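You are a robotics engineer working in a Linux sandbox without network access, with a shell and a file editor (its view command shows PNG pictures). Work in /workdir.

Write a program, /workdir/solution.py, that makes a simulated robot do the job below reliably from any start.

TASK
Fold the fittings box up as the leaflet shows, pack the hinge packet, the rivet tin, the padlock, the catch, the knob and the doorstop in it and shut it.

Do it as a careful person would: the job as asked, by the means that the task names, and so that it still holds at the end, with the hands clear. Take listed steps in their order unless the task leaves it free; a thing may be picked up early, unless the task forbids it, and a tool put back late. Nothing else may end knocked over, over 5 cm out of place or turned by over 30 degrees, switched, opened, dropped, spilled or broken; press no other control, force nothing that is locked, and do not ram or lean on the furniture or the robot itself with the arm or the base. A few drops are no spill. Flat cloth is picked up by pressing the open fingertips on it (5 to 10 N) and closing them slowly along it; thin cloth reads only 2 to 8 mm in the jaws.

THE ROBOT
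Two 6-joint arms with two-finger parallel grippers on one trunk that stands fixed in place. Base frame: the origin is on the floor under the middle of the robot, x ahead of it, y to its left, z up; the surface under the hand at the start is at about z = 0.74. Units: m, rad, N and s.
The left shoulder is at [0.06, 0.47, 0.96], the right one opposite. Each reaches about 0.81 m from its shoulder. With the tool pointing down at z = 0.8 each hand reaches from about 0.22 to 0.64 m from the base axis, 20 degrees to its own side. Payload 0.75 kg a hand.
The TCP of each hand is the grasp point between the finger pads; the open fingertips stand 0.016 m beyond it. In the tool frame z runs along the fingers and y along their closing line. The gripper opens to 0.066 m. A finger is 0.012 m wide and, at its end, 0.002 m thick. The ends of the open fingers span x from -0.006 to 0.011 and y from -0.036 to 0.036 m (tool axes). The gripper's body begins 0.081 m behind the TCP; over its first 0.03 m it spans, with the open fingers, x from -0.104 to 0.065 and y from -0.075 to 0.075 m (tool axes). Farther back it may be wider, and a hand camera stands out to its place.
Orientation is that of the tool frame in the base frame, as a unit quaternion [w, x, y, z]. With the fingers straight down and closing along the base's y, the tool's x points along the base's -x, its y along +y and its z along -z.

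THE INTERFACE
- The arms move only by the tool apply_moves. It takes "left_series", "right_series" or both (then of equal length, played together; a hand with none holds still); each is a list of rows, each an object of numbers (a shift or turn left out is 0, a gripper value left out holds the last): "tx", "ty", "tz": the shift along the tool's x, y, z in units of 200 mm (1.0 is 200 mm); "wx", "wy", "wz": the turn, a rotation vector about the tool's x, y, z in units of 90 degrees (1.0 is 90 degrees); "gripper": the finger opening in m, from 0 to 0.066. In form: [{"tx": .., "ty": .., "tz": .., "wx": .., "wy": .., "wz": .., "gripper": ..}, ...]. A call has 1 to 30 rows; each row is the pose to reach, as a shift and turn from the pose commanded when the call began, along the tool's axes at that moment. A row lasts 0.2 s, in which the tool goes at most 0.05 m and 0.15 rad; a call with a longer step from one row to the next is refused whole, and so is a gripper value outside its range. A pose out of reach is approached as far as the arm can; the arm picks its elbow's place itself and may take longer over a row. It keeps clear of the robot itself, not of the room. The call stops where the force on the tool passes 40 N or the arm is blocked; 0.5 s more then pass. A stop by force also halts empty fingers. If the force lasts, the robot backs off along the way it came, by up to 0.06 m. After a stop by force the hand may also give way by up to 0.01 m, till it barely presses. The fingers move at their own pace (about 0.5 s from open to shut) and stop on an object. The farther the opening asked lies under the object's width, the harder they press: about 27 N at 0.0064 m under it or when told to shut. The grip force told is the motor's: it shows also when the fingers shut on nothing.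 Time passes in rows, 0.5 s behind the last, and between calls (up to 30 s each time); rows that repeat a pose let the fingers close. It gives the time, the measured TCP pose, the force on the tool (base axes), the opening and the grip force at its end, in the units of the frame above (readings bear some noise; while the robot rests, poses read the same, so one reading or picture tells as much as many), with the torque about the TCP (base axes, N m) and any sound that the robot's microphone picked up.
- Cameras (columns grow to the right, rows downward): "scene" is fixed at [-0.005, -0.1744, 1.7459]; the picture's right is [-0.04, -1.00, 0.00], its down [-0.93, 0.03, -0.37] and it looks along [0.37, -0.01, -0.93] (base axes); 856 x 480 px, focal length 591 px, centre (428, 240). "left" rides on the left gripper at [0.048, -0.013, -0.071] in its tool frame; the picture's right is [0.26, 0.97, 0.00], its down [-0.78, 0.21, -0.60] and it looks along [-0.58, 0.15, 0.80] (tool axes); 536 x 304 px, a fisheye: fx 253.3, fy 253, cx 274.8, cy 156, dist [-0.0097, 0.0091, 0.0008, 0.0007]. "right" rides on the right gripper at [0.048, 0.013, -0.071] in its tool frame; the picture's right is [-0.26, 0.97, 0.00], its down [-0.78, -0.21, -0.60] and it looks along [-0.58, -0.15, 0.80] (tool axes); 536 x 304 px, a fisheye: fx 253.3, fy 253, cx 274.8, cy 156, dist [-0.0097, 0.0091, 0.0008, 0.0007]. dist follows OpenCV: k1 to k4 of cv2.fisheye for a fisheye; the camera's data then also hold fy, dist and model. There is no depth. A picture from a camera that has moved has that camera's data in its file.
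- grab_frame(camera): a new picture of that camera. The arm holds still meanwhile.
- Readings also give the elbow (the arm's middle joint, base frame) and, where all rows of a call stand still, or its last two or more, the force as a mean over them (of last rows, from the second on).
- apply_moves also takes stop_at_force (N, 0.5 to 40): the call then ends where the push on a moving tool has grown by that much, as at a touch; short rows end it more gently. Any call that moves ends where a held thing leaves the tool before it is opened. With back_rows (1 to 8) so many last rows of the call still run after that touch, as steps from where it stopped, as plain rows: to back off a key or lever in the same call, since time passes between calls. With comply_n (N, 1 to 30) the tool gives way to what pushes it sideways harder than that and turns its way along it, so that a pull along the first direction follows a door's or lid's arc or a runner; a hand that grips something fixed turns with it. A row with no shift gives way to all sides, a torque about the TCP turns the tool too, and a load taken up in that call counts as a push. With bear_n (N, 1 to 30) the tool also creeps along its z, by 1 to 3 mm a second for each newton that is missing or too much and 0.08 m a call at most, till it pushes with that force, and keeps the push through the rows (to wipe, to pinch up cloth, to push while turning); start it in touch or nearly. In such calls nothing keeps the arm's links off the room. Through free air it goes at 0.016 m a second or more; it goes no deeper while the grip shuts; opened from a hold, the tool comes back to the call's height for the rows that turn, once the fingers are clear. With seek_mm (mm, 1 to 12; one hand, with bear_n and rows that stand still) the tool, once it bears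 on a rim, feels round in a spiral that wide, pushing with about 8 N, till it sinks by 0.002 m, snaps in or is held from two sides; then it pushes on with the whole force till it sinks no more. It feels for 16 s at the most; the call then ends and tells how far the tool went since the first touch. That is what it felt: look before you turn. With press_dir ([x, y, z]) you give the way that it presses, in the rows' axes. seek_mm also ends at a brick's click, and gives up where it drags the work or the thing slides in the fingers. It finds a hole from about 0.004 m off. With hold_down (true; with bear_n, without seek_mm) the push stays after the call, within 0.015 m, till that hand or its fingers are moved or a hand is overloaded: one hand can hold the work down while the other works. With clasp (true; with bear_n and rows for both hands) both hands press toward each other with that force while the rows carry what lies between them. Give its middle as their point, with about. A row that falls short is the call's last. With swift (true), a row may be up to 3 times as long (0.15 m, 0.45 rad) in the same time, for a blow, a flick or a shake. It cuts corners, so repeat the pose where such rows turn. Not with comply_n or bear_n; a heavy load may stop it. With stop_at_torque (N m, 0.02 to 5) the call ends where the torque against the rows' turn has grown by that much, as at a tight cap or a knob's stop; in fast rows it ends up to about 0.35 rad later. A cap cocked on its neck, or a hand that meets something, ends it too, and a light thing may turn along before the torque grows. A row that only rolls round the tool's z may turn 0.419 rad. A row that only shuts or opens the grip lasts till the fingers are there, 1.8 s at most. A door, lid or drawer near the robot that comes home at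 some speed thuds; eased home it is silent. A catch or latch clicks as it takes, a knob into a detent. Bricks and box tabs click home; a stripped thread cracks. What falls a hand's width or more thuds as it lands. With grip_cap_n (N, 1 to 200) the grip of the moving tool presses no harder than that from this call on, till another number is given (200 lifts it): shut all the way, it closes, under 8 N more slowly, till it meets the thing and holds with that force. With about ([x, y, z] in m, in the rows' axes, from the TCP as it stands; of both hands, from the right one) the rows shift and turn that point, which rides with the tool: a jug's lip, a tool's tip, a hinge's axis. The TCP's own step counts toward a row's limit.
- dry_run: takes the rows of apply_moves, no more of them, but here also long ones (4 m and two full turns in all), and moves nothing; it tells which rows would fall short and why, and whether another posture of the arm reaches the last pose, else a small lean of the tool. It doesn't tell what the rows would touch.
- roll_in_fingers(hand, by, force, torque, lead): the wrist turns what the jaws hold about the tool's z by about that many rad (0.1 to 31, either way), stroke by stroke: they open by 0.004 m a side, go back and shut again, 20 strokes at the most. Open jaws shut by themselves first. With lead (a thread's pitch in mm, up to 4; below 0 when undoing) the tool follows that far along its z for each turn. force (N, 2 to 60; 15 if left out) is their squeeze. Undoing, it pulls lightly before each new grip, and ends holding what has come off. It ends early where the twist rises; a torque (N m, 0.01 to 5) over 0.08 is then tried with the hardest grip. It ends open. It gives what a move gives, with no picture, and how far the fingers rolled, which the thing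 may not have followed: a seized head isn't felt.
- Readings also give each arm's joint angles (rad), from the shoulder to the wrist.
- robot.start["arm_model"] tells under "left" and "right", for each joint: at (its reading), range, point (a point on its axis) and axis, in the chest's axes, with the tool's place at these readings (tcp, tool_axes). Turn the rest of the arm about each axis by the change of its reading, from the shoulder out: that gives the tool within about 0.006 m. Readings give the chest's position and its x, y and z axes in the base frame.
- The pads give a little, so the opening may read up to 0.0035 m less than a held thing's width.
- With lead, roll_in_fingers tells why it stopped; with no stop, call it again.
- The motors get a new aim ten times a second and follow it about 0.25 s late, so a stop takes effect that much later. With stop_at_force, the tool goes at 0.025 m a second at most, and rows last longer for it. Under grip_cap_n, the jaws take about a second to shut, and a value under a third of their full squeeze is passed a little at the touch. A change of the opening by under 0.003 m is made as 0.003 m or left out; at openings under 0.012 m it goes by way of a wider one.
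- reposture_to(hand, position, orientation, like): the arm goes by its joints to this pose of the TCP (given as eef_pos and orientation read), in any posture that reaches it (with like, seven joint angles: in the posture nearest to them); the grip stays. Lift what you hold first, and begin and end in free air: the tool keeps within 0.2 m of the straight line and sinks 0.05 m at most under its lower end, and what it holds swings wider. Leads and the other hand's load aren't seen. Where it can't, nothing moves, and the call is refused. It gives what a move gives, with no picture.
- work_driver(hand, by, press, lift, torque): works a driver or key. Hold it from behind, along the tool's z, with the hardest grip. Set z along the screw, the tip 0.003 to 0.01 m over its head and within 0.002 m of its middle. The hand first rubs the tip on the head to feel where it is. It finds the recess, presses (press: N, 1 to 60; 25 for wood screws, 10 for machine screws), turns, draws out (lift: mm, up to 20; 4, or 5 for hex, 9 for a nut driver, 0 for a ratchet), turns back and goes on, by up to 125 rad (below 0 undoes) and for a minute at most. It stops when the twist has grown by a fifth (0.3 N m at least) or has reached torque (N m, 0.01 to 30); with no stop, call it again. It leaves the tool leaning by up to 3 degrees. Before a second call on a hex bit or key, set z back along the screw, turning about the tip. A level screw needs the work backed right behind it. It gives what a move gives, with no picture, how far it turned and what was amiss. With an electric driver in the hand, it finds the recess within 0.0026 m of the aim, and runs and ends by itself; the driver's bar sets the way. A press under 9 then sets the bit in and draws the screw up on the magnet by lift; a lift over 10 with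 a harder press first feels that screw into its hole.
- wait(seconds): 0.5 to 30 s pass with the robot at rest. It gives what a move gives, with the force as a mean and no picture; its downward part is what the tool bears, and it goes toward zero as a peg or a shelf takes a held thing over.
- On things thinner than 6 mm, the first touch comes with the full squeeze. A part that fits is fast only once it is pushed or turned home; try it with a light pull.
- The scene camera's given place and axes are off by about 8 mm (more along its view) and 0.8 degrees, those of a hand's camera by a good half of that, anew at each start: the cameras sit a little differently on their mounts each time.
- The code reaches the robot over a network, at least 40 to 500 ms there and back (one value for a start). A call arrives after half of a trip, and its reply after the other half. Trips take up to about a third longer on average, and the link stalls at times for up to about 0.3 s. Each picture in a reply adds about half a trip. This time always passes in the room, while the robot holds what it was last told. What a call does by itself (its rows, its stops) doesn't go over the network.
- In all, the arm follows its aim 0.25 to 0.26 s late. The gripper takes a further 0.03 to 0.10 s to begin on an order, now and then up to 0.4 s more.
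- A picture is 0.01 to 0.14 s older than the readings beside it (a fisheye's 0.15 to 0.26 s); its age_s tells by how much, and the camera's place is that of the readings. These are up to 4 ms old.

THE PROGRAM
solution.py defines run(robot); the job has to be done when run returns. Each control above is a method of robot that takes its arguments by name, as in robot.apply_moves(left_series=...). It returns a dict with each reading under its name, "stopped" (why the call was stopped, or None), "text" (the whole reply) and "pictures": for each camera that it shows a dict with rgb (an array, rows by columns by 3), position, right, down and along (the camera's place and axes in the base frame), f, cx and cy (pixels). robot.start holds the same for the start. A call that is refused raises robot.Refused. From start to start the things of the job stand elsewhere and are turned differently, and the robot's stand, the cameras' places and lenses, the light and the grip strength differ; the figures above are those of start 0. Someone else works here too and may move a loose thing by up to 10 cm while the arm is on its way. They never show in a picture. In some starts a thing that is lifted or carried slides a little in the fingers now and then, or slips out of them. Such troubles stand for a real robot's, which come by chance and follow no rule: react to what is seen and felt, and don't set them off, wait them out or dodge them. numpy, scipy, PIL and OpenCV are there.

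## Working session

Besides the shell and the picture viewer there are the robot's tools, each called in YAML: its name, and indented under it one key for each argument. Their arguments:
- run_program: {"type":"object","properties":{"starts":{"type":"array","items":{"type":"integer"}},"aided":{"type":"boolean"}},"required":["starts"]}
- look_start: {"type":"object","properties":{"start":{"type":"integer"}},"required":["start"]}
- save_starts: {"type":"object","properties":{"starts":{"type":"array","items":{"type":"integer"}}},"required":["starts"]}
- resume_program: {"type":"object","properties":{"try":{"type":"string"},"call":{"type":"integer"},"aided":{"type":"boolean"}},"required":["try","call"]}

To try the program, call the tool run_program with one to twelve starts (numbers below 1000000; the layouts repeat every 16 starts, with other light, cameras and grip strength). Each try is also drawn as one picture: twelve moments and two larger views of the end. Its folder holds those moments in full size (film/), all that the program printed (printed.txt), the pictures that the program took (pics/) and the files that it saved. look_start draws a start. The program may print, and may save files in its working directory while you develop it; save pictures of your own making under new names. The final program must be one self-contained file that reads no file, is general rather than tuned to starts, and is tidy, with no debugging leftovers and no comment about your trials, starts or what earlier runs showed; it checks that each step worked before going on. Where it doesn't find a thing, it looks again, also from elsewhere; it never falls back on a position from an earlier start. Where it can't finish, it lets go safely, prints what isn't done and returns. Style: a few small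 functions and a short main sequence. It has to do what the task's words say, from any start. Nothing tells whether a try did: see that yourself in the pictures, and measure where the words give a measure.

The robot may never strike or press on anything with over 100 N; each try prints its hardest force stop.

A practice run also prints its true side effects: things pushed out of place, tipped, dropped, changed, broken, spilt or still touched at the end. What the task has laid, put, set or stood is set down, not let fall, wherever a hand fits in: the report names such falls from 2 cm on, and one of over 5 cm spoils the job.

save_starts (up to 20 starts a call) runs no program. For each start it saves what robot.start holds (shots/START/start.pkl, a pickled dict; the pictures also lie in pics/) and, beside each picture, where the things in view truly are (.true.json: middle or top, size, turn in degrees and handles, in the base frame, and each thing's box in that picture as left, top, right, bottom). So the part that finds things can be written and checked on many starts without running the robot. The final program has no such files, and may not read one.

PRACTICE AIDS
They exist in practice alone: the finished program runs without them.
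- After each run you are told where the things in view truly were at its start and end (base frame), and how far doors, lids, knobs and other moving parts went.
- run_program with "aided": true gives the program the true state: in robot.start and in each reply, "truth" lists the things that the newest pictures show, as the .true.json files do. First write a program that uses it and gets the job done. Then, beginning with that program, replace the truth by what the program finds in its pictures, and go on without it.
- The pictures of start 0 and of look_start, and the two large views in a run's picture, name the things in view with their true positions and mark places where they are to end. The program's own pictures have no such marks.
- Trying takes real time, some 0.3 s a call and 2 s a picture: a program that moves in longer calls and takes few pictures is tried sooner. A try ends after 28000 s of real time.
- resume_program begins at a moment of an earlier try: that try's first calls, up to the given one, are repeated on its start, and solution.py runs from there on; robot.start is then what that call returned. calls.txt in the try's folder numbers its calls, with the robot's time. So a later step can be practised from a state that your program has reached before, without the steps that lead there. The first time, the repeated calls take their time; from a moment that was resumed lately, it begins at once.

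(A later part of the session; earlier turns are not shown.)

run_program:
  starts: [105,106,108,109,111,117,118,119,120,121,122,127]
  aided: true

```text
start 105: the program ran to its end; ended at 1405 s after 687 calls; force stops 0; side effects: none; picture: runs/101_start105/film.png
truly, at the start (base frame, m): fittings box middle [0.443, -0.047, 0.741], turned -176.0 degrees; hinge packet middle [0.328, -0.502, 0.75], turned -64.0 degrees; fittings box inside top [0.443, -0.049, 0.743], turned -176.0 degrees; rivet tin middle [0.313, -0.386, 0.75], turned 135.0 degrees; padlock middle [0.49, -0.45, 0.748], turned -85.0 degrees; catch middle [0.425, 0.192, 0.748], turned 7.0 degrees; knob middle [0.314, 0.233, 0.752], turned -50.0 degrees; doorstop middle [0.648, 0.127, 0.751], turned 109.0 degrees; fittings box right front ear middle [0.314, 0.045, 0.741], turned to -0.0 degrees (shut 90.0, open 0.0); fittings box front wall middle [0.436, 0.053, 0.741], turned to -0.0 degrees (shut 90.0, open 0.0); fittings box wall top middle [0.434, 0.082, 0.741], turned to -0.0 degrees (shut 90.0, open 0.0); fittings box inner wall middle [0.432, 0.11, 0.741], turned to -0.0 degrees (shut 90.0, open 0.0); fittings box right side middle [0.321, -0.055, 0.741], turned to 0.0 degrees (shut 90.0, open 0.0); fittings box lid middle [0.455, -0.241, 0.741], turned to 0.0 degrees (shut 90.0, open 0.0); fittings box right lid wing middle [0.344, -0.251, 0.741], turned to 0.0 degrees (shut 90.0, open 0.0); fittings box lid flap middle [0.461, -0.33, 0.741], turned to 0.0 degrees (shut 90.0, open 0.0)
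truly, at the end (base frame, m): fittings box middle [0.378, 0.018, 0.741], turned 179.0 degrees; fittings box inside top [0.378, 0.017, 0.743], turned 179.0 degrees; water tube middle [0.363, 0.635, 0.783], turned -90.0 degrees; electrode cap middle [0.351, 0.545, 0.752], turned -90.0 degrees; blue hose tail middle [0.363, 0.325, 0.773], turned -90.0 degrees; red hose tail middle [0.439, 0.325, 0.773], turned -90.0 degrees; leaflet middle [0.69, 0.48, 0.873], turned -90.0 degrees; die spring middle [0.326, -0.982, 0.762], turned -90.0 degrees
truly, parts that move: fittings box right front ear turns from 90 (shut) to 0 (open) degrees: -0 at the start, -21.8 to 139.5 on the way, 89.6 at the end; fittings box front wall turns from 90 (shut) to 0 (open) degrees: -0 at the start, -0.2 to 90.5 on the way, 89.5 at the end; fittings box wall top turns from 90 (shut) to 0 (open) degrees: -0 at the start, -0 to 97.5 on the way, 84.7 at the end; fittings box inner wall turns from 90 (shut) to 0 (open) degrees: -0 at the start, -0 to 106.9 on the way, 94.5 at the end; fittings box right side turns from 90 (shut) to 0 (open) degrees: 0 at the start, 0 to 144.1 on the way, 89.5 at the end; fittings box lid turns from 90 (shut) to 0 (open) degrees: 0 at the start, -6.6 to 92.7 on the way, 92.1 at the end; fittings box right lid wing turns from 90 (shut) to 0 (open) degrees: 0 at the start, 0 to 172 on the way, 97.8 at the end; fittings box lid flap turns from 90 (shut) to 0 (open) degrees: 0 at the start, -24.5 to 123.6 on the way, 87.5 at the end
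done

start 106: the program ran to its end; ended at 1401 s after 759 calls; force stops 0; side effects: none; picture: runs/101_start106/film.png
truly, at the start (base frame, m): fittings box middle [0.48, 0.035, 0.741], turned 170.0 degrees; hinge packet middle [0.412, -0.39, 0.75], turned 131.0 degrees; fittings box inside top [0.48, 0.033, 0.743], turned 170.0 degrees; rivet tin middle [0.414, -0.305, 0.75], turned 167.0 degrees; padlock middle [0.507, -0.371, 0.748], turned -151.0 degrees; catch middle [0.482, 0.292, 0.748], turned -152.0 degrees; knob middle [0.271, 0.013, 0.752], turned 76.0 degrees; doorstop middle [0.276, 0.212, 0.751], turned 116.0 degrees; fittings box right front ear middle [0.377, 0.155, 0.741], turned to -0.0 degrees (shut 90.0, open 0.0); fittings box right side middle [0.36, 0.056, 0.741], turned to 0.0 degrees (shut 90.0, open 0.0); fittings box lid flap middle [0.43, -0.245, 0.741], turned to 0.0 degrees (shut 90.0, open 0.0); fittings box right lid wing middle [0.336, -0.14, 0.741], turned to 0.0 degrees (shut 90.0, open 0.0); fittings box lid middle [0.446, -0.156, 0.741], turned to 0.0 degrees (shut 90.0, open 0.0); fittings box right back ear middle [0.342, -0.042, 0.741], turned to 0.0 degrees (shut 90.0, open 0.0); fittings box front wall middle [0.497, 0.133, 0.741], turned to -0.0 degrees (shut 90.0, open 0.0); fittings box wall top middle [0.502, 0.162, 0.741], turned to -0.0 degrees (shut 90.0, open 0.0)
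truly, at the end (base frame, m): fittings box middle [0.38, 0.026, 0.741], turned -179.0 degrees; fittings box inside top [0.38, 0.025, 0.743], turned -179.0 degrees; electrode cap middle [0.351, 0.645, 0.752], turned -90.0 degrees; water tube middle [0.363, 0.735, 0.783], turned -90.0 degrees; blue hose tail middle [0.363, 0.425, 0.773], turned -90.0 degrees; red hose tail middle [0.439, 0.425, 0.773], turned -90.0 degrees; die spring middle [0.326, -0.882, 0.762], turned -90.0 degrees; die spring middle [0.406, -0.882, 0.762], turned -90.0 degrees; tabbed flap middle [0.201, 0.935, 0.764], turned -90.0 degrees; leaflet middle [0.689, 0.58, 0.873], turned -90.0 degrees
truly, parts that move: fittings box right front ear turns from 90 (shut) to 0 (open) degrees: -0 at the start, -27.3 to 136.6 on the way, 89.6 at the end; fittings box right side turns from 90 (shut) to 0 (open) degrees: 0 at the start, 0 to 146.1 on the way, 89.5 at the end; fittings box lid flap turns from 90 (shut) to 0 (open) degrees: 0 at the start, -24.7 to 118.6 on the way, 87.5 at the end; fittings box right lid wing turns from 90 (shut) to 0 (open) degrees: 0 at the start, 0 to 172 on the way, 97.2 at the end; fittings box lid turns from 90 (shut) to 0 (open) degrees: 0 at the start, -5.5 to 92.3 on the way, 92.1 at the end; fittings box right back ear turns from 90 (shut) to 0 (open) degrees: 0 at the start, -27.3 to 144.5 on the way, 89.4 at the end; fittings box front wall turns from 90 (shut) to 0 (open) degrees: -0 at the start, -0.1 to 90.8 on the way, 89.5 at the end; fittings box wall top turns from 90 (shut) to 0 (open) degrees: -0 at the start, -0.3 to 97.6 on the way, 81.3 at the end
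done

start 108: the program ran to its end; ended at 1541 s after 695 calls; force stops 0; side effects: none; picture: runs/101_start108/film.png
truly, at the start (base frame, m): fittings box middle [0.399, 0.006, 0.741], turned 169.0 degrees; hinge packet middle [0.448, -0.398, 0.75], turned -76.0 degrees; fittings box inside top [0.399, 0.005, 0.743], turned 169.0 degrees; rivet tin middle [0.714, -0.375, 0.75], turned -101.0 degrees; padlock middle [0.585, -0.269, 0.748], turned 13.0 degrees; catch middle [0.366, 0.314, 0.748], turned 40.0 degrees; doorstop middle [0.301, 0.262, 0.751], turned 74.0 degrees; fittings box right front ear middle [0.298, 0.127, 0.741], turned to -0.0 degrees (shut 90.0, open 0.0); fittings box front wall middle [0.418, 0.104, 0.741], turned to -0.0 degrees (shut 90.0, open 0.0); fittings box wall top middle [0.423, 0.133, 0.741], turned to -0.0 degrees (shut 90.0, open 0.0); fittings box right side middle [0.279, 0.029, 0.741], turned to 0.0 degrees (shut 90.0, open 0.0); fittings box inner wall middle [0.428, 0.161, 0.741], turned to -0.0 degrees (shut 90.0, open 0.0); fittings box right back ear middle [0.261, -0.069, 0.741], turned to 0.0 degrees (shut 90.0, open 0.0); die spring middle [0.326, -0.882, 0.762], turned -90.0 degrees; fittings box back wall middle [0.381, -0.092, 0.741], turned to -0.0 degrees (shut 90.0, open 0.0); fittings box left front ear middle [0.538, 0.082, 0.741], turned to -0.0 degrees (shut 90.0, open 0.0)
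truly, at the end (base frame, m): fittings box middle [0.383, 0.03, 0.741], turned -179.0 degrees; electrode cap middle [0.351, 0.645, 0.752], turned -90.0 degrees; water tube middle [0.363, 0.735, 0.783], turned -90.0 degrees; blue hose tail middle [0.363, 0.425, 0.773], turned -90.0 degrees; red hose tail middle [0.439, 0.425, 0.773], turned -90.0 degrees; flat hinge middle [0.331, 0.935, 0.759], turned -90.0 degrees; leaflet middle [0.69, 0.58, 0.873], turned -90.0 degrees; tabbed flap middle [0.201, 0.935, 0.764], turned -90.0 degrees
truly, parts that move: fittings box right front ear turns from 90 (shut) to 0 (open) degrees: -0 at the start, -17.9 to 139.7 on the way, 89.6 at the end; fittings box front wall turns from 90 (shut) to 0 (open) degrees: -0 at the start, -0.1 to 90.5 on the way, 89.5 at the end; fittings box wall top turns from 90 (shut) to 0 (open) degrees: -0 at the start, -0 to 97.1 on the way, 82.7 at the end; fittings box right side turns from 90 (shut) to 0 (open) degrees: 0 at the start, 0 to 142.7 on the way, 89.5 at the end; fittings box inner wall turns from 90 (shut) to 0 (open) degrees: -0 at the start, -0 to 110.1 on the way, 96.5 at the end; fittings box right back ear turns from 90 (shut) to 0 (open) degrees: 0 at the start, -17.9 to 147.6 on the way, 89.4 at the end; fittings box back wall turns from 90 (shut) to 0 (open) degrees: -0 at the start, -0.2 to 90.5 on the way, 87.6 at the end; fittings box left front ear turns from 90 (shut) to 0 (open) degrees: -0 at the start, -24 to 136 on the way, 89.6 at the end
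done

start 109: the program ran to its end; ended at 1430 s after 860 calls; force stops 0; side effects: none; picture: runs/101_start109/film.png
truly, at the start (base frame, m): fittings box middle [0.465, 0.047, 0.741], turned 154.0 degrees; hinge packet middle [0.313, -0.274, 0.75], turned 65.0 degrees; fittings box inside top [0.464, 0.046, 0.743], turned 154.0 degrees; rivet tin middle [0.401, -0.31, 0.75], turned -42.0 degrees; padlock middle [0.566, -0.293, 0.748], turned 99.0 degrees; catch middle [0.581, 0.265, 0.748], turned 164.0 degrees; knob middle [0.407, 0.276, 0.752], turned -38.0 degrees; doorstop middle [0.377, 0.337, 0.751], turned -168.0 degrees; fittings box right front ear middle [0.398, 0.19, 0.741], turned to -0.0 degrees (shut 90.0, open 0.0); fittings box lid flap middle [0.341, -0.209, 0.741], turned to 0.0 degrees (shut 90.0, open 0.0); fittings box lid middle [0.38, -0.128, 0.741], turned to 0.0 degrees (shut 90.0, open 0.0); fittings box right side middle [0.354, 0.1, 0.741], turned to 0.0 degrees (shut 90.0, open 0.0); fittings box left lid wing middle [0.479, -0.179, 0.741], turned to 0.0 degrees (shut 90.0, open 0.0); fittings box front wall middle [0.508, 0.137, 0.741], turned to -0.0 degrees (shut 90.0, open 0.0); fittings box wall top middle [0.52, 0.163, 0.741], turned to -0.0 degrees (shut 90.0, open 0.0); fittings box right lid wing middle [0.278, -0.082, 0.741], turned to 0.0 degrees (shut 90.0, open 0.0)
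truly, at the end (base frame, m): fittings box middle [0.389, 0.01, 0.741], turned 179.0 degrees; electrode cap middle [0.351, 0.645, 0.752], turned -90.0 degrees; water tube middle [0.363, 0.735, 0.783], turned -90.0 degrees; blue hose tail middle [0.363, 0.425, 0.773], turned -90.0 degrees; red hose tail middle [0.439, 0.425, 0.773], turned -90.0 degrees; die spring middle [0.326, -0.882, 0.762], turned -90.0 degrees; die spring middle [0.406, -0.882, 0.762], turned -90.0 degrees; leaflet middle [0.69, 0.58, 0.873], turned -90.0 degrees; flat hinge middle [0.331, 0.935, 0.759], turned -90.0 degrees; tabbed flap middle [0.201, 0.935, 0.764], turned -90.0 degrees
truly, parts that move: fittings box right front ear turns from 90 (shut) to 0 (open) degrees: -0 at the start, -21.6 to 134.8 on the way, 89.6 at the end; fittings box lid flap turns from 90 (shut) to 0 (open) degrees: 0 at the start, -26.1 to 120.3 on the way, 86.7 at the end; fittings box lid turns from 90 (shut) to 0 (open) degrees: 0 at the start, -9.4 to 93.1 on the way, 93.1 at the end; fittings box right side turns from 90 (shut) to 0 (open) degrees: 0 at the start, 0 to 144 on the way, 89.5 at the end; fittings box left lid wing turns from 90 (shut) to 0 (open) degrees: 0 at the start, 0 to 172 on the way, 96.7 at the end; fittings box front wall turns from 90 (shut) to 0 (open) degrees: -0 at the start, -0.1 to 90.5 on the way, 89.5 at the end; fittings box wall top turns from 90 (shut) to 0 (open) degrees: -0 at the start, -0 to 97.4 on the way, 81 at the end; fittings box right lid wing turns from 90 (shut) to 0 (open) degrees: 0 at the start, -0.4 to 172 on the way, 96 at the end
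Trouble: the box is not where it was expected
Trouble: the box does not slide into place
done

start 111: the program ran to its end; ended at 1220 s after 689 calls; force stops 0; side effects: none; picture: runs/101_start111/film.png
truly, at the start (base frame, m): fittings box middle [0.391, 0.016, 0.741], turned 178.0 degrees; hinge packet middle [0.687, -0.311, 0.75], turned -86.0 degrees; fittings box inside top [0.391, 0.014, 0.743], turned 178.0 degrees; rivet tin middle [0.525, -0.289, 0.75], turned -31.0 degrees; padlock middle [0.457, -0.333, 0.748], turned 79.0 degrees; catch middle [0.437, 0.267, 0.748], turned 96.0 degrees; knob middle [0.385, 0.297, 0.752], turned -76.0 degrees; doorstop middle [0.666, 0.284, 0.751], turned -121.0 degrees; fittings box right front ear middle [0.273, 0.12, 0.741], turned to -0.0 degrees (shut 90.0, open 0.0); fittings box front wall middle [0.395, 0.115, 0.741], turned to -0.0 degrees (shut 90.0, open 0.0); fittings box wall top middle [0.396, 0.144, 0.741], turned to -0.0 degrees (shut 90.0, open 0.0); fittings box inner wall middle [0.397, 0.173, 0.741], turned to -0.0 degrees (shut 90.0, open 0.0); fittings box lid middle [0.384, -0.178, 0.741], turned to 0.0 degrees (shut 90.0, open 0.0); fittings box right lid wing middle [0.272, -0.177, 0.741], turned to 0.0 degrees (shut 90.0, open 0.0); fittings box back wall middle [0.387, -0.084, 0.741], turned to -0.0 degrees (shut 90.0, open 0.0); fittings box right side middle [0.269, 0.02, 0.741], turned to 0.0 degrees (shut 90.0, open 0.0)
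truly, at the end (base frame, m): fittings box middle [0.393, 0.026, 0.741], turned 180.0 degrees; electrode cap middle [0.351, 0.645, 0.752], turned -90.0 degrees; blue hose tail middle [0.363, 0.425, 0.773], turned -90.0 degrees; red hose tail middle [0.439, 0.425, 0.773], turned -90.0 degrees; die spring middle [0.326, -0.882, 0.762], turned -90.0 degrees; die spring middle [0.406, -0.882, 0.762], turned -90.0 degrees; leaflet middle [0.689, 0.58, 0.873], turned -90.0 degrees
truly, parts that move: fittings box right front ear turns from 90 (shut) to 0 (open) degrees: -0 at the start, -16.2 to 140.1 on the way, 89.6 at the end; fittings box front wall turns from 90 (shut) to 0 (open) degrees: -0 at the start, -0 to 90.5 on the way, 89.5 at the end; fittings box wall top turns from 90 (shut) to 0 (open) degrees: -0 at the start, -0 to 97.1 on the way, 81.4 at the end; fittings box inner wall turns from 90 (shut) to 0 (open) degrees: -0 at the start, -0 to 109.2 on the way, 97.7 at the end; fittings box lid turns from 90 (shut) to 0 (open) degrees: 0 at the start, -2.5 to 92.6 on the way, 92.4 at the end; fittings box right lid wing turns from 90 (shut) to 0 (open) degrees: 0 at the start, 0 to 171.9 on the way, 95.9 at the end; fittings box back wall turns from 90 (shut) to 0 (open) degrees: -0 at the start, -0.5 to 90.5 on the way, 87.5 at the end; fittings box right side turns from 90 (shut) to 0 (open) degrees: 0 at the start, 0 to 142.1 on the way, 89.5 at the end
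done

start 117: the program ran to its end; ended at 1453 s after 796 calls; force stops 1, the hardest at 40 N; side effects: none; picture: runs/101_start117/film.png
truly, at the start (base frame, m): fittings box middle [0.464, -0.002, 0.741], turned -176.0 degrees; hinge packet middle [0.381, -0.353, 0.75], turned -104.0 degrees; fittings box inside top [0.465, -0.004, 0.743], turned -176.0 degrees; rivet tin middle [0.305, -0.367, 0.75], turned -108.0 degrees; padlock middle [0.607, -0.329, 0.748], turned 4.0 degrees; catch middle [0.686, 0.251, 0.748], turned 113.0 degrees; knob middle [0.532, 0.275, 0.752], turned -39.0 degrees; doorstop middle [0.324, 0.209, 0.751], turned 148.0 degrees; fittings box right lid wing middle [0.367, -0.207, 0.741], turned to 0.0 degrees (shut 90.0, open 0.0); fittings box right back ear middle [0.35, -0.11, 0.741], turned to 0.0 degrees (shut 90.0, open 0.0); fittings box lid middle [0.478, -0.196, 0.741], turned to 0.0 degrees (shut 90.0, open 0.0); fittings box lid flap middle [0.484, -0.286, 0.741], turned to 0.0 degrees (shut 90.0, open 0.0); fittings box back wall middle [0.471, -0.102, 0.741], turned to -0.0 degrees (shut 90.0, open 0.0); fittings box right front ear middle [0.336, 0.089, 0.741], turned to -0.0 degrees (shut 90.0, open 0.0); fittings box right side middle [0.343, -0.011, 0.741], turned to 0.0 degrees (shut 90.0, open 0.0); fittings box left lid wing middle [0.589, -0.192, 0.741], turned to 0.0 degrees (shut 90.0, open 0.0)
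truly, at the end (base frame, m): fittings box middle [0.388, 0.03, 0.741], turned -180.0 degrees; electrode cap middle [0.351, 0.645, 0.752], turned -90.0 degrees; water tube middle [0.363, 0.735, 0.783], turned -90.0 degrees; blue hose tail middle [0.363, 0.425, 0.773], turned -90.0 degrees; red hose tail middle [0.439, 0.425, 0.773], turned -90.0 degrees; die spring middle [0.326, -0.882, 0.762], turned -90.0 degrees; die spring middle [0.406, -0.882, 0.762], turned -90.0 degrees; leaflet middle [0.689, 0.58, 0.873], turned -90.0 degrees
truly, parts that move: fittings box right lid wing turns from 90 (shut) to 0 (open) degrees: 0 at the start, 0 to 172 on the way, 97 at the end; fittings box right back ear turns from 90 (shut) to 0 (open) degrees: 0 at the start, -26 to 148.5 on the way, 89.4 at the end; fittings box lid turns from 90 (shut) to 0 (open) degrees: 0 at the start, -10.5 to 92.3 on the way, 91.4 at the end; fittings box lid flap turns from 90 (shut) to 0 (open) degrees: 0 at the start, -22.6 to 128.4 on the way, 88.1 at the end; fittings box back wall turns from 90 (shut) to 0 (open) degrees: -0 at the start, -0.1 to 90.5 on the way, 87.5 at the end; fittings box right front ear turns from 90 (shut) to 0 (open) degrees: -0 at the start, -26.1 to 134.3 on the way, 89.6 at the end; fittings box right side turns from 90 (shut) to 0 (open) degrees: 0 at the start, 0 to 145.7 on the way, 89.5 at the end; fittings box left lid wing turns from 90 (shut) to 0 (open) degrees: 0 at the start, 0 to 172 on the way, 96.7 at the end
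Trouble: stopped in row 4 (right hand): the force on the tool passed its limit at 40 N (the readings are from after the stop); the commanded pose is now the measured one
Trouble: the catch is not in the fingers
Trouble: the catch is not in the fingers
done

start 118: the program ran to its end; ended at 1365 s after 700 calls; force stops 0; side effects: none; picture: runs/101_start118/film.png
truly, at the start (base frame, m): fittings box middle [0.421, -0.152, 0.741], turned 150.0 degrees; hinge packet middle [0.376, -0.529, 0.75], turned -164.0 degrees; fittings box inside top [0.421, -0.154, 0.743], turned 150.0 degrees; rivet tin middle [0.27, -0.492, 0.75], turned -15.0 degrees; padlock middle [0.498, -0.443, 0.748], turned 114.0 degrees; catch middle [0.552, 0.046, 0.748], turned -85.0 degrees; knob middle [0.461, 0.134, 0.752], turned -98.0 degrees; doorstop middle [0.619, 0.208, 0.751], turned -13.0 degrees; fittings box right front ear middle [0.365, -0.005, 0.741], turned to -0.0 degrees (shut 90.0, open 0.0); fittings box lid middle [0.325, -0.321, 0.741], turned to -0.0 degrees (shut 90.0, open 0.0); fittings box left lid wing middle [0.42, -0.379, 0.741], turned to 0.0 degrees (shut 90.0, open 0.0); fittings box lid flap middle [0.28, -0.399, 0.741], turned to 0.0 degrees (shut 90.0, open 0.0); fittings box back wall middle [0.372, -0.239, 0.741], turned to -0.0 degrees (shut 90.0, open 0.0); fittings box right side middle [0.315, -0.092, 0.741], turned to 0.0 degrees (shut 90.0, open 0.0); fittings box wall top middle [0.485, -0.041, 0.741], turned to -0.0 degrees (shut 90.0, open 0.0); fittings box inner wall middle [0.5, -0.016, 0.741], turned to -0.0 degrees (shut 90.0, open 0.0)
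truly, at the end (base frame, m): fittings box middle [0.383, 0.014, 0.741], turned 179.0 degrees; fittings box inside top [0.383, 0.012, 0.743], turned 179.0 degrees; water tube middle [0.363, 0.635, 0.783], turned -90.0 degrees; electrode cap middle [0.351, 0.545, 0.752], turned -90.0 degrees; blue hose tail middle [0.363, 0.325, 0.773], turned -90.0 degrees; red hose tail middle [0.439, 0.325, 0.773], turned -90.0 degrees; leaflet middle [0.69, 0.48, 0.873], turned -90.0 degrees; die spring middle [0.326, -0.982, 0.762], turned -90.0 degrees
truly, parts that move: fittings box right front ear turns from 90 (shut) to 0 (open) degrees: -0 at the start, -25.9 to 139.3 on the way, 89.6 at the end; fittings box lid turns from 90 (shut) to 0 (open) degrees: -0 at the start, -5.5 to 92.6 on the way, 92.2 at the end; fittings box left lid wing turns from 90 (shut) to 0 (open) degrees: 0 at the start, -0.9 to 172 on the way, 97.3 at the end; fittings box lid flap turns from 90 (shut) to 0 (open) degrees: 0 at the start, -25.4 to 129.4 on the way, 87.4 at the end; fittings box back wall turns from 90 (shut) to 0 (open) degrees: -0 at the start, -1.1 to 90.5 on the way, 87.5 at the end; fittings box right side turns from 90 (shut) to 0 (open) degrees: 0 at the start, 0 to 145.6 on the way, 89.5 at the end; fittings box wall top turns from 90 (shut) to 0 (open) degrees: -0 at the start, -0.3 to 97.6 on the way, 86.3 at the end; fittings box inner wall turns from 90 (shut) to 0 (open) degrees: -0 at the start, -0.5 to 109.7 on the way, 92.9 at the end
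done

start 119: the program ran to its end; ended at 1284 s after 709 calls; force stops 0; side effects: none; picture: runs/101_start119/film.png
truly, at the start (base frame, m): fittings box middle [0.444, -0.03, 0.741], turned -170.0 degrees; hinge packet middle [0.317, -0.533, 0.75], turned 30.0 degrees; fittings box inside top [0.444, -0.032, 0.743], turned -170.0 degrees; rivet tin middle [0.405, -0.42, 0.75], turned 115.0 degrees; padlock middle [0.559, -0.48, 0.748], turned 150.0 degrees; catch middle [0.297, 0.136, 0.748], turned 71.0 degrees; knob middle [0.309, 0.202, 0.752], turned 157.0 degrees; doorstop middle [0.381, 0.213, 0.751], turned -133.0 degrees; fittings box right front ear middle [0.306, 0.047, 0.741], turned to -0.0 degrees (shut 90.0, open 0.0); fittings box front wall middle [0.426, 0.068, 0.741], turned to -0.0 degrees (shut 90.0, open 0.0); fittings box wall top middle [0.421, 0.097, 0.741], turned to -0.0 degrees (shut 90.0, open 0.0); fittings box right side middle [0.323, -0.051, 0.741], turned to 0.0 degrees (shut 90.0, open 0.0); fittings box inner wall middle [0.416, 0.125, 0.741], turned to -0.0 degrees (shut 90.0, open 0.0); fittings box right lid wing middle [0.368, -0.244, 0.741], turned to 0.0 degrees (shut 90.0, open 0.0); fittings box right back ear middle [0.341, -0.149, 0.741], turned to 0.0 degrees (shut 90.0, open 0.0); fittings box lid flap middle [0.493, -0.31, 0.741], turned to 0.0 degrees (shut 90.0, open 0.0)
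truly, at the end (base frame, m): fittings box middle [0.382, 0.018, 0.741], turned 177.0 degrees; knob middle [0.335, 0.06, 0.755], turned -180.0 degrees; water tube middle [0.363, 0.635, 0.783], turned -90.0 degrees; electrode cap middle [0.351, 0.545, 0.752], turned -90.0 degrees; flat hinge middle [0.331, 0.835, 0.759], turned -90.0 degrees; blue hose tail middle [0.363, 0.325, 0.773], turned -90.0 degrees; red hose tail middle [0.439, 0.325, 0.773], turned -90.0 degrees; leaflet middle [0.69, 0.48, 0.873], turned -90.0 degrees; die spring middle [0.326, -0.982, 0.762], turned -90.0 degrees
truly, parts that move: fittings box right front ear turns from 90 (shut) to 0 (open) degrees: -0 at the start, -23.1 to 137.3 on the way, 89.6 at the end; fittings box front wall turns from 90 (shut) to 0 (open) degrees: -0 at the start, -0.1 to 90.5 on the way, 89.5 at the end; fittings box wall top turns from 90 (shut) to 0 (open) degrees: -0 at the start, -0 to 95.3 on the way, 81.2 at the end; fittings box right side turns from 90 (shut) to 0 (open) degrees: 0 at the start, 0 to 144.6 on the way, 89.5 at the end; fittings box inner wall turns from 90 (shut) to 0 (open) degrees: -0 at the start, -1.6 to 109.5 on the way, 97.9 at the end; fittings box right lid wing turns from 90 (shut) to 0 (open) degrees: 0 at the start, 0 to 172 on the way, 97.6 at the end; fittings box right back ear turns from 90 (shut) to 0 (open) degrees: 0 at the start, -23.1 to 145.3 on the way, 89.4 at the end; fittings box lid flap turns from 90 (shut) to 0 (open) degrees: 0 at the start, -25 to 126.7 on the way, 88 at the end
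Trouble: stopped in row 3 (right hand): the held thing left the tool; the commanded pose is now the measured one
done

start 120: the program ran to its end; ended at 1223 s after 736 calls; force stops 0; side effects: none; picture: runs/101_start120/film.png
truly, at the start (base frame, m): fittings box middle [0.349, -0.024, 0.741], turned 153.0 degrees; hinge packet middle [0.308, -0.38, 0.75], turned 151.0 degrees; fittings box inside top [0.349, -0.026, 0.743], turned 153.0 degrees; rivet tin middle [0.501, -0.356, 0.75], turned 149.0 degrees; padlock middle [0.422, -0.358, 0.748], turned 8.0 degrees; catch middle [0.25, 0.198, 0.748], turned 0.0 degrees; knob middle [0.633, 0.281, 0.752], turned -103.0 degrees; doorstop middle [0.295, 0.284, 0.751], turned 34.0 degrees; fittings box back wall middle [0.304, -0.113, 0.741], turned to -0.0 degrees (shut 90.0, open 0.0); fittings box lid middle [0.261, -0.197, 0.741], turned to -0.0 degrees (shut 90.0, open 0.0); fittings box right front ear middle [0.286, 0.12, 0.741], turned to -0.0 degrees (shut 90.0, open 0.0); fittings box left back ear middle [0.413, -0.168, 0.741], turned to 0.0 degrees (shut 90.0, open 0.0); fittings box front wall middle [0.395, 0.065, 0.741], turned to -0.0 degrees (shut 90.0, open 0.0); fittings box wall top middle [0.408, 0.091, 0.741], turned to -0.0 degrees (shut 90.0, open 0.0); fittings box left lid wing middle [0.359, -0.251, 0.741], turned to 0.0 degrees (shut 90.0, open 0.0); fittings box inner wall middle [0.421, 0.116, 0.741], turned to -0.0 degrees (shut 90.0, open 0.0)
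truly, at the end (base frame, m): water tube middle [0.313, 0.685, 0.783], turned -90.0 degrees; electrode cap middle [0.301, 0.595, 0.752], turned -90.0 degrees; blue hose tail middle [0.313, 0.375, 0.773], turned -90.0 degrees; red hose tail middle [0.389, 0.375, 0.773], turned -90.0 degrees; leaflet middle [0.64, 0.53, 0.873], turned -90.0 degrees; tabbed flap middle [0.151, 0.885, 0.764], turned -90.0 degrees; die spring middle [0.276, -0.932, 0.762], turned -90.0 degrees; die spring middle [0.356, -0.932, 0.762], turned -90.0 degrees
truly, parts that move: fittings box back wall turns from 90 (shut) to 0 (open) degrees: -0 at the start, -0.5 to 90.5 on the way, 87.5 at the end; fittings box lid turns from 90 (shut) to 0 (open) degrees: -0 at the start, -6.1 to 92.4 on the way, 92 at the end; fittings box right front ear turns from 90 (shut) to 0 (open) degrees: -0 at the start, -23.9 to 140.2 on the way, 89.6 at the end; fittings box left back ear turns from 90 (shut) to 0 (open) degrees: 0 at the start, -33.3 to 154.2 on the way, 90.1 at the end; fittings box front wall turns from 90 (shut) to 0 (open) degrees: -0 at the start, -0.1 to 90.5 on the way, 89.4 at the end; fittings box wall top turns from 90 (shut) to 0 (open) degrees: -0 at the start, -0 to 98 on the way, 87 at the end; fittings box left lid wing turns from 90 (shut) to 0 (open) degrees: 0 at the start, 0 to 172 on the way, 95.8 at the end; fittings box inner wall turns from 90 (shut) to 0 (open) degrees: -0 at the start, -0 to 110.2 on the way, 92.1 at the end
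done

start 121: the program ran to its end; ended at 1238 s after 679 calls; force stops 0; side effects: none; picture: runs/101_start121/film.png
truly, at the start (base frame, m): fittings box middle [0.443, -0.047, 0.741], turned -176.0 degrees; hinge packet middle [0.328, -0.502, 0.75], turned -64.0 degrees; fittings box inside top [0.443, -0.049, 0.743], turned -176.0 degrees; rivet tin middle [0.313, -0.386, 0.75], turned 135.0 degrees; padlock middle [0.49, -0.45, 0.748], turned -85.0 degrees; catch middle [0.425, 0.192, 0.748], turned 7.0 degrees; knob middle [0.314, 0.233, 0.752], turned -50.0 degrees; doorstop middle [0.648, 0.127, 0.751], turned 109.0 degrees; fittings box right front ear middle [0.314, 0.045, 0.741], turned to -0.0 degrees (shut 90.0, open 0.0); fittings box front wall middle [0.436, 0.053, 0.741], turned to -0.0 degrees (shut 90.0, open 0.0); fittings box wall top middle [0.434, 0.082, 0.741], turned to -0.0 degrees (shut 90.0, open 0.0); fittings box inner wall middle [0.432, 0.11, 0.741], turned to -0.0 degrees (shut 90.0, open 0.0); fittings box right side middle [0.321, -0.055, 0.741], turned to 0.0 degrees (shut 90.0, open 0.0); fittings box right lid wing middle [0.344, -0.251, 0.741], turned to 0.0 degrees (shut 90.0, open 0.0); fittings box lid middle [0.455, -0.241, 0.741], turned to 0.0 degrees (shut 90.0, open 0.0); fittings box lid flap middle [0.461, -0.33, 0.741], turned to 0.0 degrees (shut 90.0, open 0.0)
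truly, at the end (base frame, m): fittings box middle [0.381, 0.02, 0.741], turned 179.0 degrees; fittings box inside top [0.381, 0.018, 0.743], turned 179.0 degrees; water tube middle [0.363, 0.635, 0.783], turned -90.0 degrees; electrode cap middle [0.351, 0.545, 0.752], turned -90.0 degrees; blue hose tail middle [0.363, 0.325, 0.773], turned -90.0 degrees; red hose tail middle [0.439, 0.325, 0.773], turned -90.0 degrees; leaflet middle [0.69, 0.48, 0.873], turned -90.0 degrees; die spring middle [0.326, -0.982, 0.762], turned -90.0 degrees
truly, parts that move: fittings box right front ear turns from 90 (shut) to 0 (open) degrees: -0 at the start, -25.4 to 138 on the way, 89.6 at the end; fittings box front wall turns from 90 (shut) to 0 (open) degrees: -0 at the start, -0.2 to 90.5 on the way, 89.5 at the end; fittings box wall top turns from 90 (shut) to 0 (open) degrees: -0 at the start, -0.3 to 97.6 on the way, 82.3 at the end; fittings box inner wall turns from 90 (shut) to 0 (open) degrees: -0 at the start, -0.2 to 109.9 on the way, 96.8 at the end; fittings box right side turns from 90 (shut) to 0 (open) degrees: 0 at the start, 0 to 145.4 on the way, 89.5 at the end; fittings box right lid wing turns from 90 (shut) to 0 (open) degrees: 0 at the start, 0 to 172 on the way, 96.8 at the end; fittings box lid turns from 90 (shut) to 0 (open) degrees: 0 at the start, -7.4 to 92.4 on the way, 92.2 at the end; fittings box lid flap turns from 90 (shut) to 0 (open) degrees: 0 at the start, -23.8 to 118.4 on the way, 87.5 at the end
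done

start 122: the program ran to its end; ended at 1368 s after 762 calls; force stops 1, the hardest at 40 N; side effects: none; picture: runs/101_start122/film.png
truly, at the start (base frame, m): fittings box middle [0.48, 0.035, 0.741], turned 170.0 degrees; hinge packet middle [0.412, -0.391, 0.75], turned 131.0 degrees; fittings box inside top [0.48, 0.033, 0.743], turned 170.0 degrees; rivet tin middle [0.414, -0.305, 0.75], turned 167.0 degrees; padlock middle [0.507, -0.371, 0.748], turned -151.0 degrees; catch middle [0.482, 0.292, 0.748], turned -152.0 degrees; knob middle [0.271, 0.013, 0.752], turned 76.0 degrees; doorstop middle [0.276, 0.212, 0.751], turned 116.0 degrees; fittings box right front ear middle [0.377, 0.155, 0.741], turned to -0.0 degrees (shut 90.0, open 0.0); fittings box right side middle [0.36, 0.056, 0.741], turned to 0.0 degrees (shut 90.0, open 0.0); fittings box right lid wing middle [0.336, -0.14, 0.741], turned to 0.0 degrees (shut 90.0, open 0.0); fittings box lid flap middle [0.43, -0.245, 0.741], turned to 0.0 degrees (shut 90.0, open 0.0); fittings box lid middle [0.446, -0.157, 0.741], turned to 0.0 degrees (shut 90.0, open 0.0); fittings box right back ear middle [0.342, -0.042, 0.741], turned to 0.0 degrees (shut 90.0, open 0.0); fittings box front wall middle [0.497, 0.133, 0.741], turned to -0.0 degrees (shut 90.0, open 0.0); fittings box wall top middle [0.502, 0.161, 0.741], turned to -0.0 degrees (shut 90.0, open 0.0)
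truly, at the end (base frame, m): fittings box middle [0.382, 0.009, 0.741], turned 179.0 degrees; electrode cap middle [0.351, 0.645, 0.752], turned -90.0 degrees; water tube middle [0.363, 0.735, 0.783], turned -90.0 degrees; blue hose tail middle [0.363, 0.425, 0.773], turned -90.0 degrees; red hose tail middle [0.439, 0.425, 0.773], turned -90.0 degrees; die spring middle [0.326, -0.882, 0.762], turned -90.0 degrees; die spring middle [0.406, -0.882, 0.762], turned -90.0 degrees; leaflet middle [0.69, 0.58, 0.873], turned -90.0 degrees
truly, parts that move: fittings box right front ear turns from 90 (shut) to 0 (open) degrees: -0 at the start, -26.8 to 136.2 on the way, 89.6 at the end; fittings box right side turns from 90 (shut) to 0 (open) degrees: 0 at the start, 0 to 145.9 on the way, 89.5 at the end; fittings box right lid wing turns from 90 (shut) to 0 (open) degrees: 0 at the start, 0 to 172 on the way, 96.8 at the end; fittings box lid flap turns from 90 (shut) to 0 (open) degrees: 0 at the start, -25.7 to 117.4 on the way, 87.3 at the end; fittings box lid turns from 90 (shut) to 0 (open) degrees: 0 at the start, -9.9 to 92.4 on the way, 92.3 at the end; fittings box right back ear turns from 90 (shut) to 0 (open) degrees: 0 at the start, -26.8 to 145.6 on the way, 89.4 at the end; fittings box front wall turns from 90 (shut) to 0 (open) degrees: -0 at the start, -0.1 to 90.5 on the way, 89.5 at the end; fittings box wall top turns from 90 (shut) to 0 (open) degrees: -0 at the start, -0 to 97.4 on the way, 81.9 at the end
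Trouble: stopped in row 2 (right hand): the force on the tool passed its limit at 40 N (the readings are from after the stop); the commanded pose is now the measured one
done

start 127: the program ran to its end; ended at 1375 s after 754 calls; force stops 0; side effects: none; picture: runs/101_start127/film.png
truly, at the start (base frame, m): fittings box middle [0.391, 0.016, 0.741], turned 178.0 degrees; hinge packet middle [0.687, -0.311, 0.75], turned -86.0 degrees; fittings box inside top [0.391, 0.014, 0.743], turned 178.0 degrees; rivet tin middle [0.525, -0.289, 0.75], turned -31.0 degrees; padlock middle [0.457, -0.334, 0.748], turned 78.0 degrees; catch middle [0.437, 0.267, 0.748], turned 96.0 degrees; knob middle [0.385, 0.297, 0.752], turned -76.0 degrees; doorstop middle [0.666, 0.284, 0.751], turned -121.0 degrees; fittings box inner wall middle [0.397, 0.172, 0.741], turned to -0.0 degrees (shut 90.0, open 0.0); fittings box wall top middle [0.396, 0.144, 0.741], turned to -0.0 degrees (shut 90.0, open 0.0); fittings box front wall middle [0.395, 0.115, 0.741], turned to -0.0 degrees (shut 90.0, open 0.0); fittings box right front ear middle [0.273, 0.12, 0.741], turned to -0.0 degrees (shut 90.0, open 0.0); fittings box left front ear middle [0.517, 0.111, 0.741], turned to -0.0 degrees (shut 90.0, open 0.0); die spring middle [0.326, -0.882, 0.762], turned -90.0 degrees; fittings box right side middle [0.269, 0.02, 0.741], turned to 0.0 degrees (shut 90.0, open 0.0); die spring middle [0.406, -0.882, 0.762], turned -90.0 degrees
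truly, at the end (base frame, m): fittings box middle [0.385, 0.015, 0.741], turned 180.0 degrees; electrode cap middle [0.351, 0.645, 0.752], turned -90.0 degrees; water tube middle [0.363, 0.735, 0.783], turned -90.0 degrees; blue hose tail middle [0.363, 0.425, 0.773], turned -90.0 degrees; red hose tail middle [0.439, 0.425, 0.773], turned -90.0 degrees; die spring middle [0.326, -0.882, 0.762], turned -90.0 degrees; die spring middle [0.406, -0.882, 0.762], turned -90.0 degrees; leaflet middle [0.69, 0.58, 0.873], turned -90.0 degrees
truly, parts that move: fittings box inner wall turns from 90 (shut) to 0 (open) degrees: -0 at the start, -1.6 to 109.4 on the way, 95.5 at the end; fittings box wall top turns from 90 (shut) to 0 (open) degrees: -0 at the start, -0.3 to 97.5 on the way, 83.7 at the end; fittings box front wall turns from 90 (shut) to 0 (open) degrees: -0 at the start, -0.1 to 90.5 on the way, 89.5 at the end; fittings box right front ear turns from 90 (shut) to 0 (open) degrees: -0 at the start, -18.9 to 139.6 on the way, 89.6 at the end; fittings box left front ear turns from 90 (shut) to 0 (open) degrees: -0 at the start, -27.9 to 136.8 on the way, 89.6 at the end; fittings box right side turns from 90 (shut) to 0 (open) degrees: 0 at the start, 0 to 143 on the way, 89.5 at the end; fittings box right back ear turns from 90 (shut) to 0 (open) degrees: 0 at the start, -18.9 to 145.2 on the way, 89.4 at the end; fittings box back wall turns from 90 (shut) to 0 (open) degrees: -0 at the start, -0.9 to 90.5 on the way, 87.6 at the end
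Trouble: stopped in row 3 (right hand): the held thing left the tool; the commanded pose is now the measured one
done
```

```bash
cd /workdir; cp dev/final_100.py solution.py
```

```text
(no output)
```

```bash
cd /workdir; for r in runs/101_start*; do echo -n "$(basename $r): "; grep "   packed" $r/log.txt | sed -E 's/ +packed //; s/ \(-?[0-9]+, -?[0-9]+\)//; s/ +/ /g; s/\. / /g; s/\.\]/]/; s/\] .*/]/' | tr '\n' ';'; echo; done; grep -H FAILED runs/101_start*/log.txt | sed -E 's/the force on the tool passed its limit at/FORCE/; s/ \(the readings are from after the stop\)//; s/; the commanded pose is now the measured one//; s/ +/ /g; s/runs.101_//' | cut -c1-260;  for r in runs/101_start*; do grep -E "state \(77, 117\)|state freed" $r/log.txt | head -2 | sed -E 's/ (T|I|F|B|fbe|nbe|fw|nw|ffe|nfe|fs|ns)=-?[0-9]+(\/-?[0-9]+)?//g; s/ +/ /g; s/ r\[.*//; s/^[0-9]+ t[0-9]+ state //' | tr '\n' '|'; echo; done
```

```text
101_start105: hinge packet [-49 -19 13];rivet tin [ 54 -34 13];padlock [ -2 -37 11];catch [46 24 11];knob [-53 43 15];doorstop [-3 38 14];
101_start106: hinge packet [-51 -17 13];rivet tin [ 50 -34 13];padlock [ -3 -41 11];catch [58 24 11];knob [-52 39 15];doorstop [-3 38 14];
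101_start108: hinge packet [-53 -16 13];rivet tin [ 49 -33 13];padlock [ -4 -14 11];catch [45 26 11];knob [-57 41 15];doorstop [-3 35 14];
101_start109: hinge packet [-48 -19 13];rivet tin [ 53 -33 13];padlock [ 0 -14 11];catch [47 17 11];knob [-51 40 15];doorstop [-2 41 14];
101_start111: hinge packet [-57 -18 13];rivet tin [ 50 -39 13];padlock [ -4 -15 11];catch [46 19 11];knob [-49 41 15];doorstop [ 2 37 14];
101_start117: hinge packet [-50 -21 13];rivet tin [ 54 -31 13];padlock [ 0 -15 11];catch [58 21 11];knob [-49 41 15];doorstop [ 2 39 14];
101_start118: hinge packet [-53 -19 13];rivet tin [ 51 -34 13];padlock [ -4 -15 11];catch [56 24 11];knob [-51 42 15];doorstop [-2 35 14];
101_start119: hinge packet [-49 -21 13];rivet tin [ 54 -34 13];padlock [ 1 -15 11];catch [52 25 11];knob [-49 37 15];doorstop [ 0 38 14];
101_start120: hinge packet [-54 -17 13];rivet tin [ 53 -28 13];padlock [ -1 -13 11];catch [53 27 11];knob [-54 45 15];doorstop [-3 42 14];
101_start121: hinge packet [-51 -18 13];rivet tin [ 54 -35 13];padlock [ 1 -38 11];catch [49 23 11];knob [-50 39 15];doorstop [ 2 32 14];
101_start122: hinge packet [-55 -22 13];rivet tin [ 51 -34 13];padlock [ -6 -39 11];catch [53 28 11];knob [-56 38 15];doorstop [-4 37 14];
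101_start127: hinge packet [-56 -19 13];rivet tin [ 52 -34 13];padlock [ -6 -13 11];catch [46 22 11];knob [-57 41 15];doorstop [-4 35 14];
start109/log.txt:98 t168 FAILED the box is not where it was expected ['make_room:1844', 'drag:1380', 'look:1024'] l[-83 98 34]e[1 2 5]w50F[ 7 -4 -7] r[ -2 -183 29]e[0 3 0]w50F[ 4 3 -7]
start109/log.txt:179 t284 FAILED the box does not slide into place ['make_room:1844', 'drag:1382'] l[-31 104 29]e[0 2 0]w50F[ 6 -5 -7] r[ -4 -192 30]e[1 0 1]w50F[ 1 0 -6]
start117/log.txt:211 t403 FAILED stopped in row 4 (right hand): FORCE 40 N ['fold_sides:1851', 'fold:1487', 'pry:1448', 'move:862', 'play:847'] l[-113 -2 21]e[0 0 0]w64F[ 1 -4 4] r[ -7 -12 6]e[0 0 0]w40F[-5 -7 3]
start117/log.txt:638 t1159 FAILED the catch is not in the fingers ['pack_all:1911', 'pack:1289', 'carry:1241', 'check_grip:1213'] l[311 204 13]e[ 4 -2 5]w0F[-3 -1 4]
start117/log.txt:654 t1190 FAILED the catch is not in the fingers ['pack_all:1911', 'pack:1288', 'carry:1241', 'check_grip:1213'] l[332 209 12]e[4 1 3]w0F[-11 1 7]
start119/log.txt:565 t1017 FAILED stopped in row 3 (right hand): the held thing left the tool ['pack_all:1911', 'pack:1289', 'carry:1245', 'set_down:1219', 'move:862', 'play:847'] r[ 195 -486 49]e[0 0 0]w0F[-2 1 0]
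start122/log.txt:373 t665 FAILED stopped in row 2 (right hand): FORCE 40 N ['lift_flap:1884', 'fold:1487', 'pry:1448', 'move:862', 'play:847'] l[ 0 -158 6]e[0 0 0]w40F[ 6 -8 -1] r[ 2 -274 6]e[0 0 0]w66F[-1 0 -1]
start127/log.txt:34 t85 FAILED stopped in row 3 (right hand): the held thing left the tool ['make_room:1843', 'clear_way:1276', 'carry:1245', 'set_down:1219', 'move:862', 'play:847'] r[ 74 -349 47]e[0 0 0]w0F[ 2 1 -1]
(77, 117) [380 17 -1] L=76 P=124 l[ 0 44 70]e[-2 -3 1]w28F[2 1 5]|freed [379 17 -1] L=81 P=96 l[ 2 70 59]e[-2 1 -2]w66F[ 10 -11 -5]|
(77, 117) [381 26 1] L=79 P=119 l[ 1 40 71]e[-1 -4 2]w28F[2 1 5]|freed [380 26 1] L=80 P=96 l[ 3 65 63]e[-1 -2 1]w66F[ 9 -9 -4]|
(77, 117) [385 27 1] L=74 P=124 l[-2 39 72]e[-3 -4 3]w28F[2 1 4]|freed [385 27 1] L=81 P=97 l[ 1 67 60]e[-2 1 -1]w66F[ 8 -9 -5]|
(77, 117) [390 8 -2] L=78 P=120 l[-5 46 69]e[-3 -3 0]w28F[ 3 -1 4]|freed [390 8 -2] L=82 P=96 l[-4 72 60]e[-2 0 -2]w66F[ 9 -11 -5]|
(77, 117) [394 24 -1] L=78 P=120 l[-4 43 72]e[-3 -3 3]w28F[2 0 5]|freed [394 24 -1] L=79 P=97 l[-3 67 63]e[-3 -1 2]w66F[ 9 -10 -4]|
(77, 117) [388 27 0] L=76 P=122 l[-2 36 68]e[-3 -4 -1]w29F[2 1 6]|freed [388 28 0] L=81 P=97 l[ 1 62 60]e[-2 0 -1]w66F[ 10 -10 -4]|
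(77, 117) [383 12 -1] L=75 P=129 l[-9 41 70]e[-5 -7 1]w28F[0 1 5]|freed [383 13 -1] L=81 P=96 l[-4 70 60]e[-1 0 -1]w66F[ 9 -10 -5]|
(77, 117) [384 13 -3] L=77 P=121 l[ 4 39 68]e[-4 -4 -1]w30F[2 0 4]|freed [383 16 -3] L=82 P=96 l[10 65 59]e[-1 2 -3]w66F[10 -9 -3]|
(77, 117) [385 28 1] L=79 P=120 l[-6 38 69]e[-3 -3 0]w28F[3 0 5]|freed [385 28 1] L=81 P=97 l[-4 64 60]e[-2 0 -1]w66F[ 9 -10 -5]|
(77, 117) [383 17 -1] L=76 P=118 l[ 0 45 72]e[-3 -3 3]w28F[3 1 6]|freed [383 17 -1] L=80 P=97 l[ 3 71 61]e[-1 1 0]w66F[ 9 -11 -5]|
(77, 117) [382 7 -1] L=78 P=117 l[-1 43 70]e[-4 -3 1]w29F[ 2 -1 5]|freed [382 7 -1] L=81 P=97 l[ 2 70 60]e[-3 1 -1]w66F[ 10 -11 -4]|
(77, 117) [387 12 -1] L=78 P=117 l[-3 45 70]e[-2 -2 1]w28F[2 1 6]|freed [386 12 -1] L=81 P=96 l[-2 71 59]e[-2 1 -3]w66F[ 9 -11 -5]|
```

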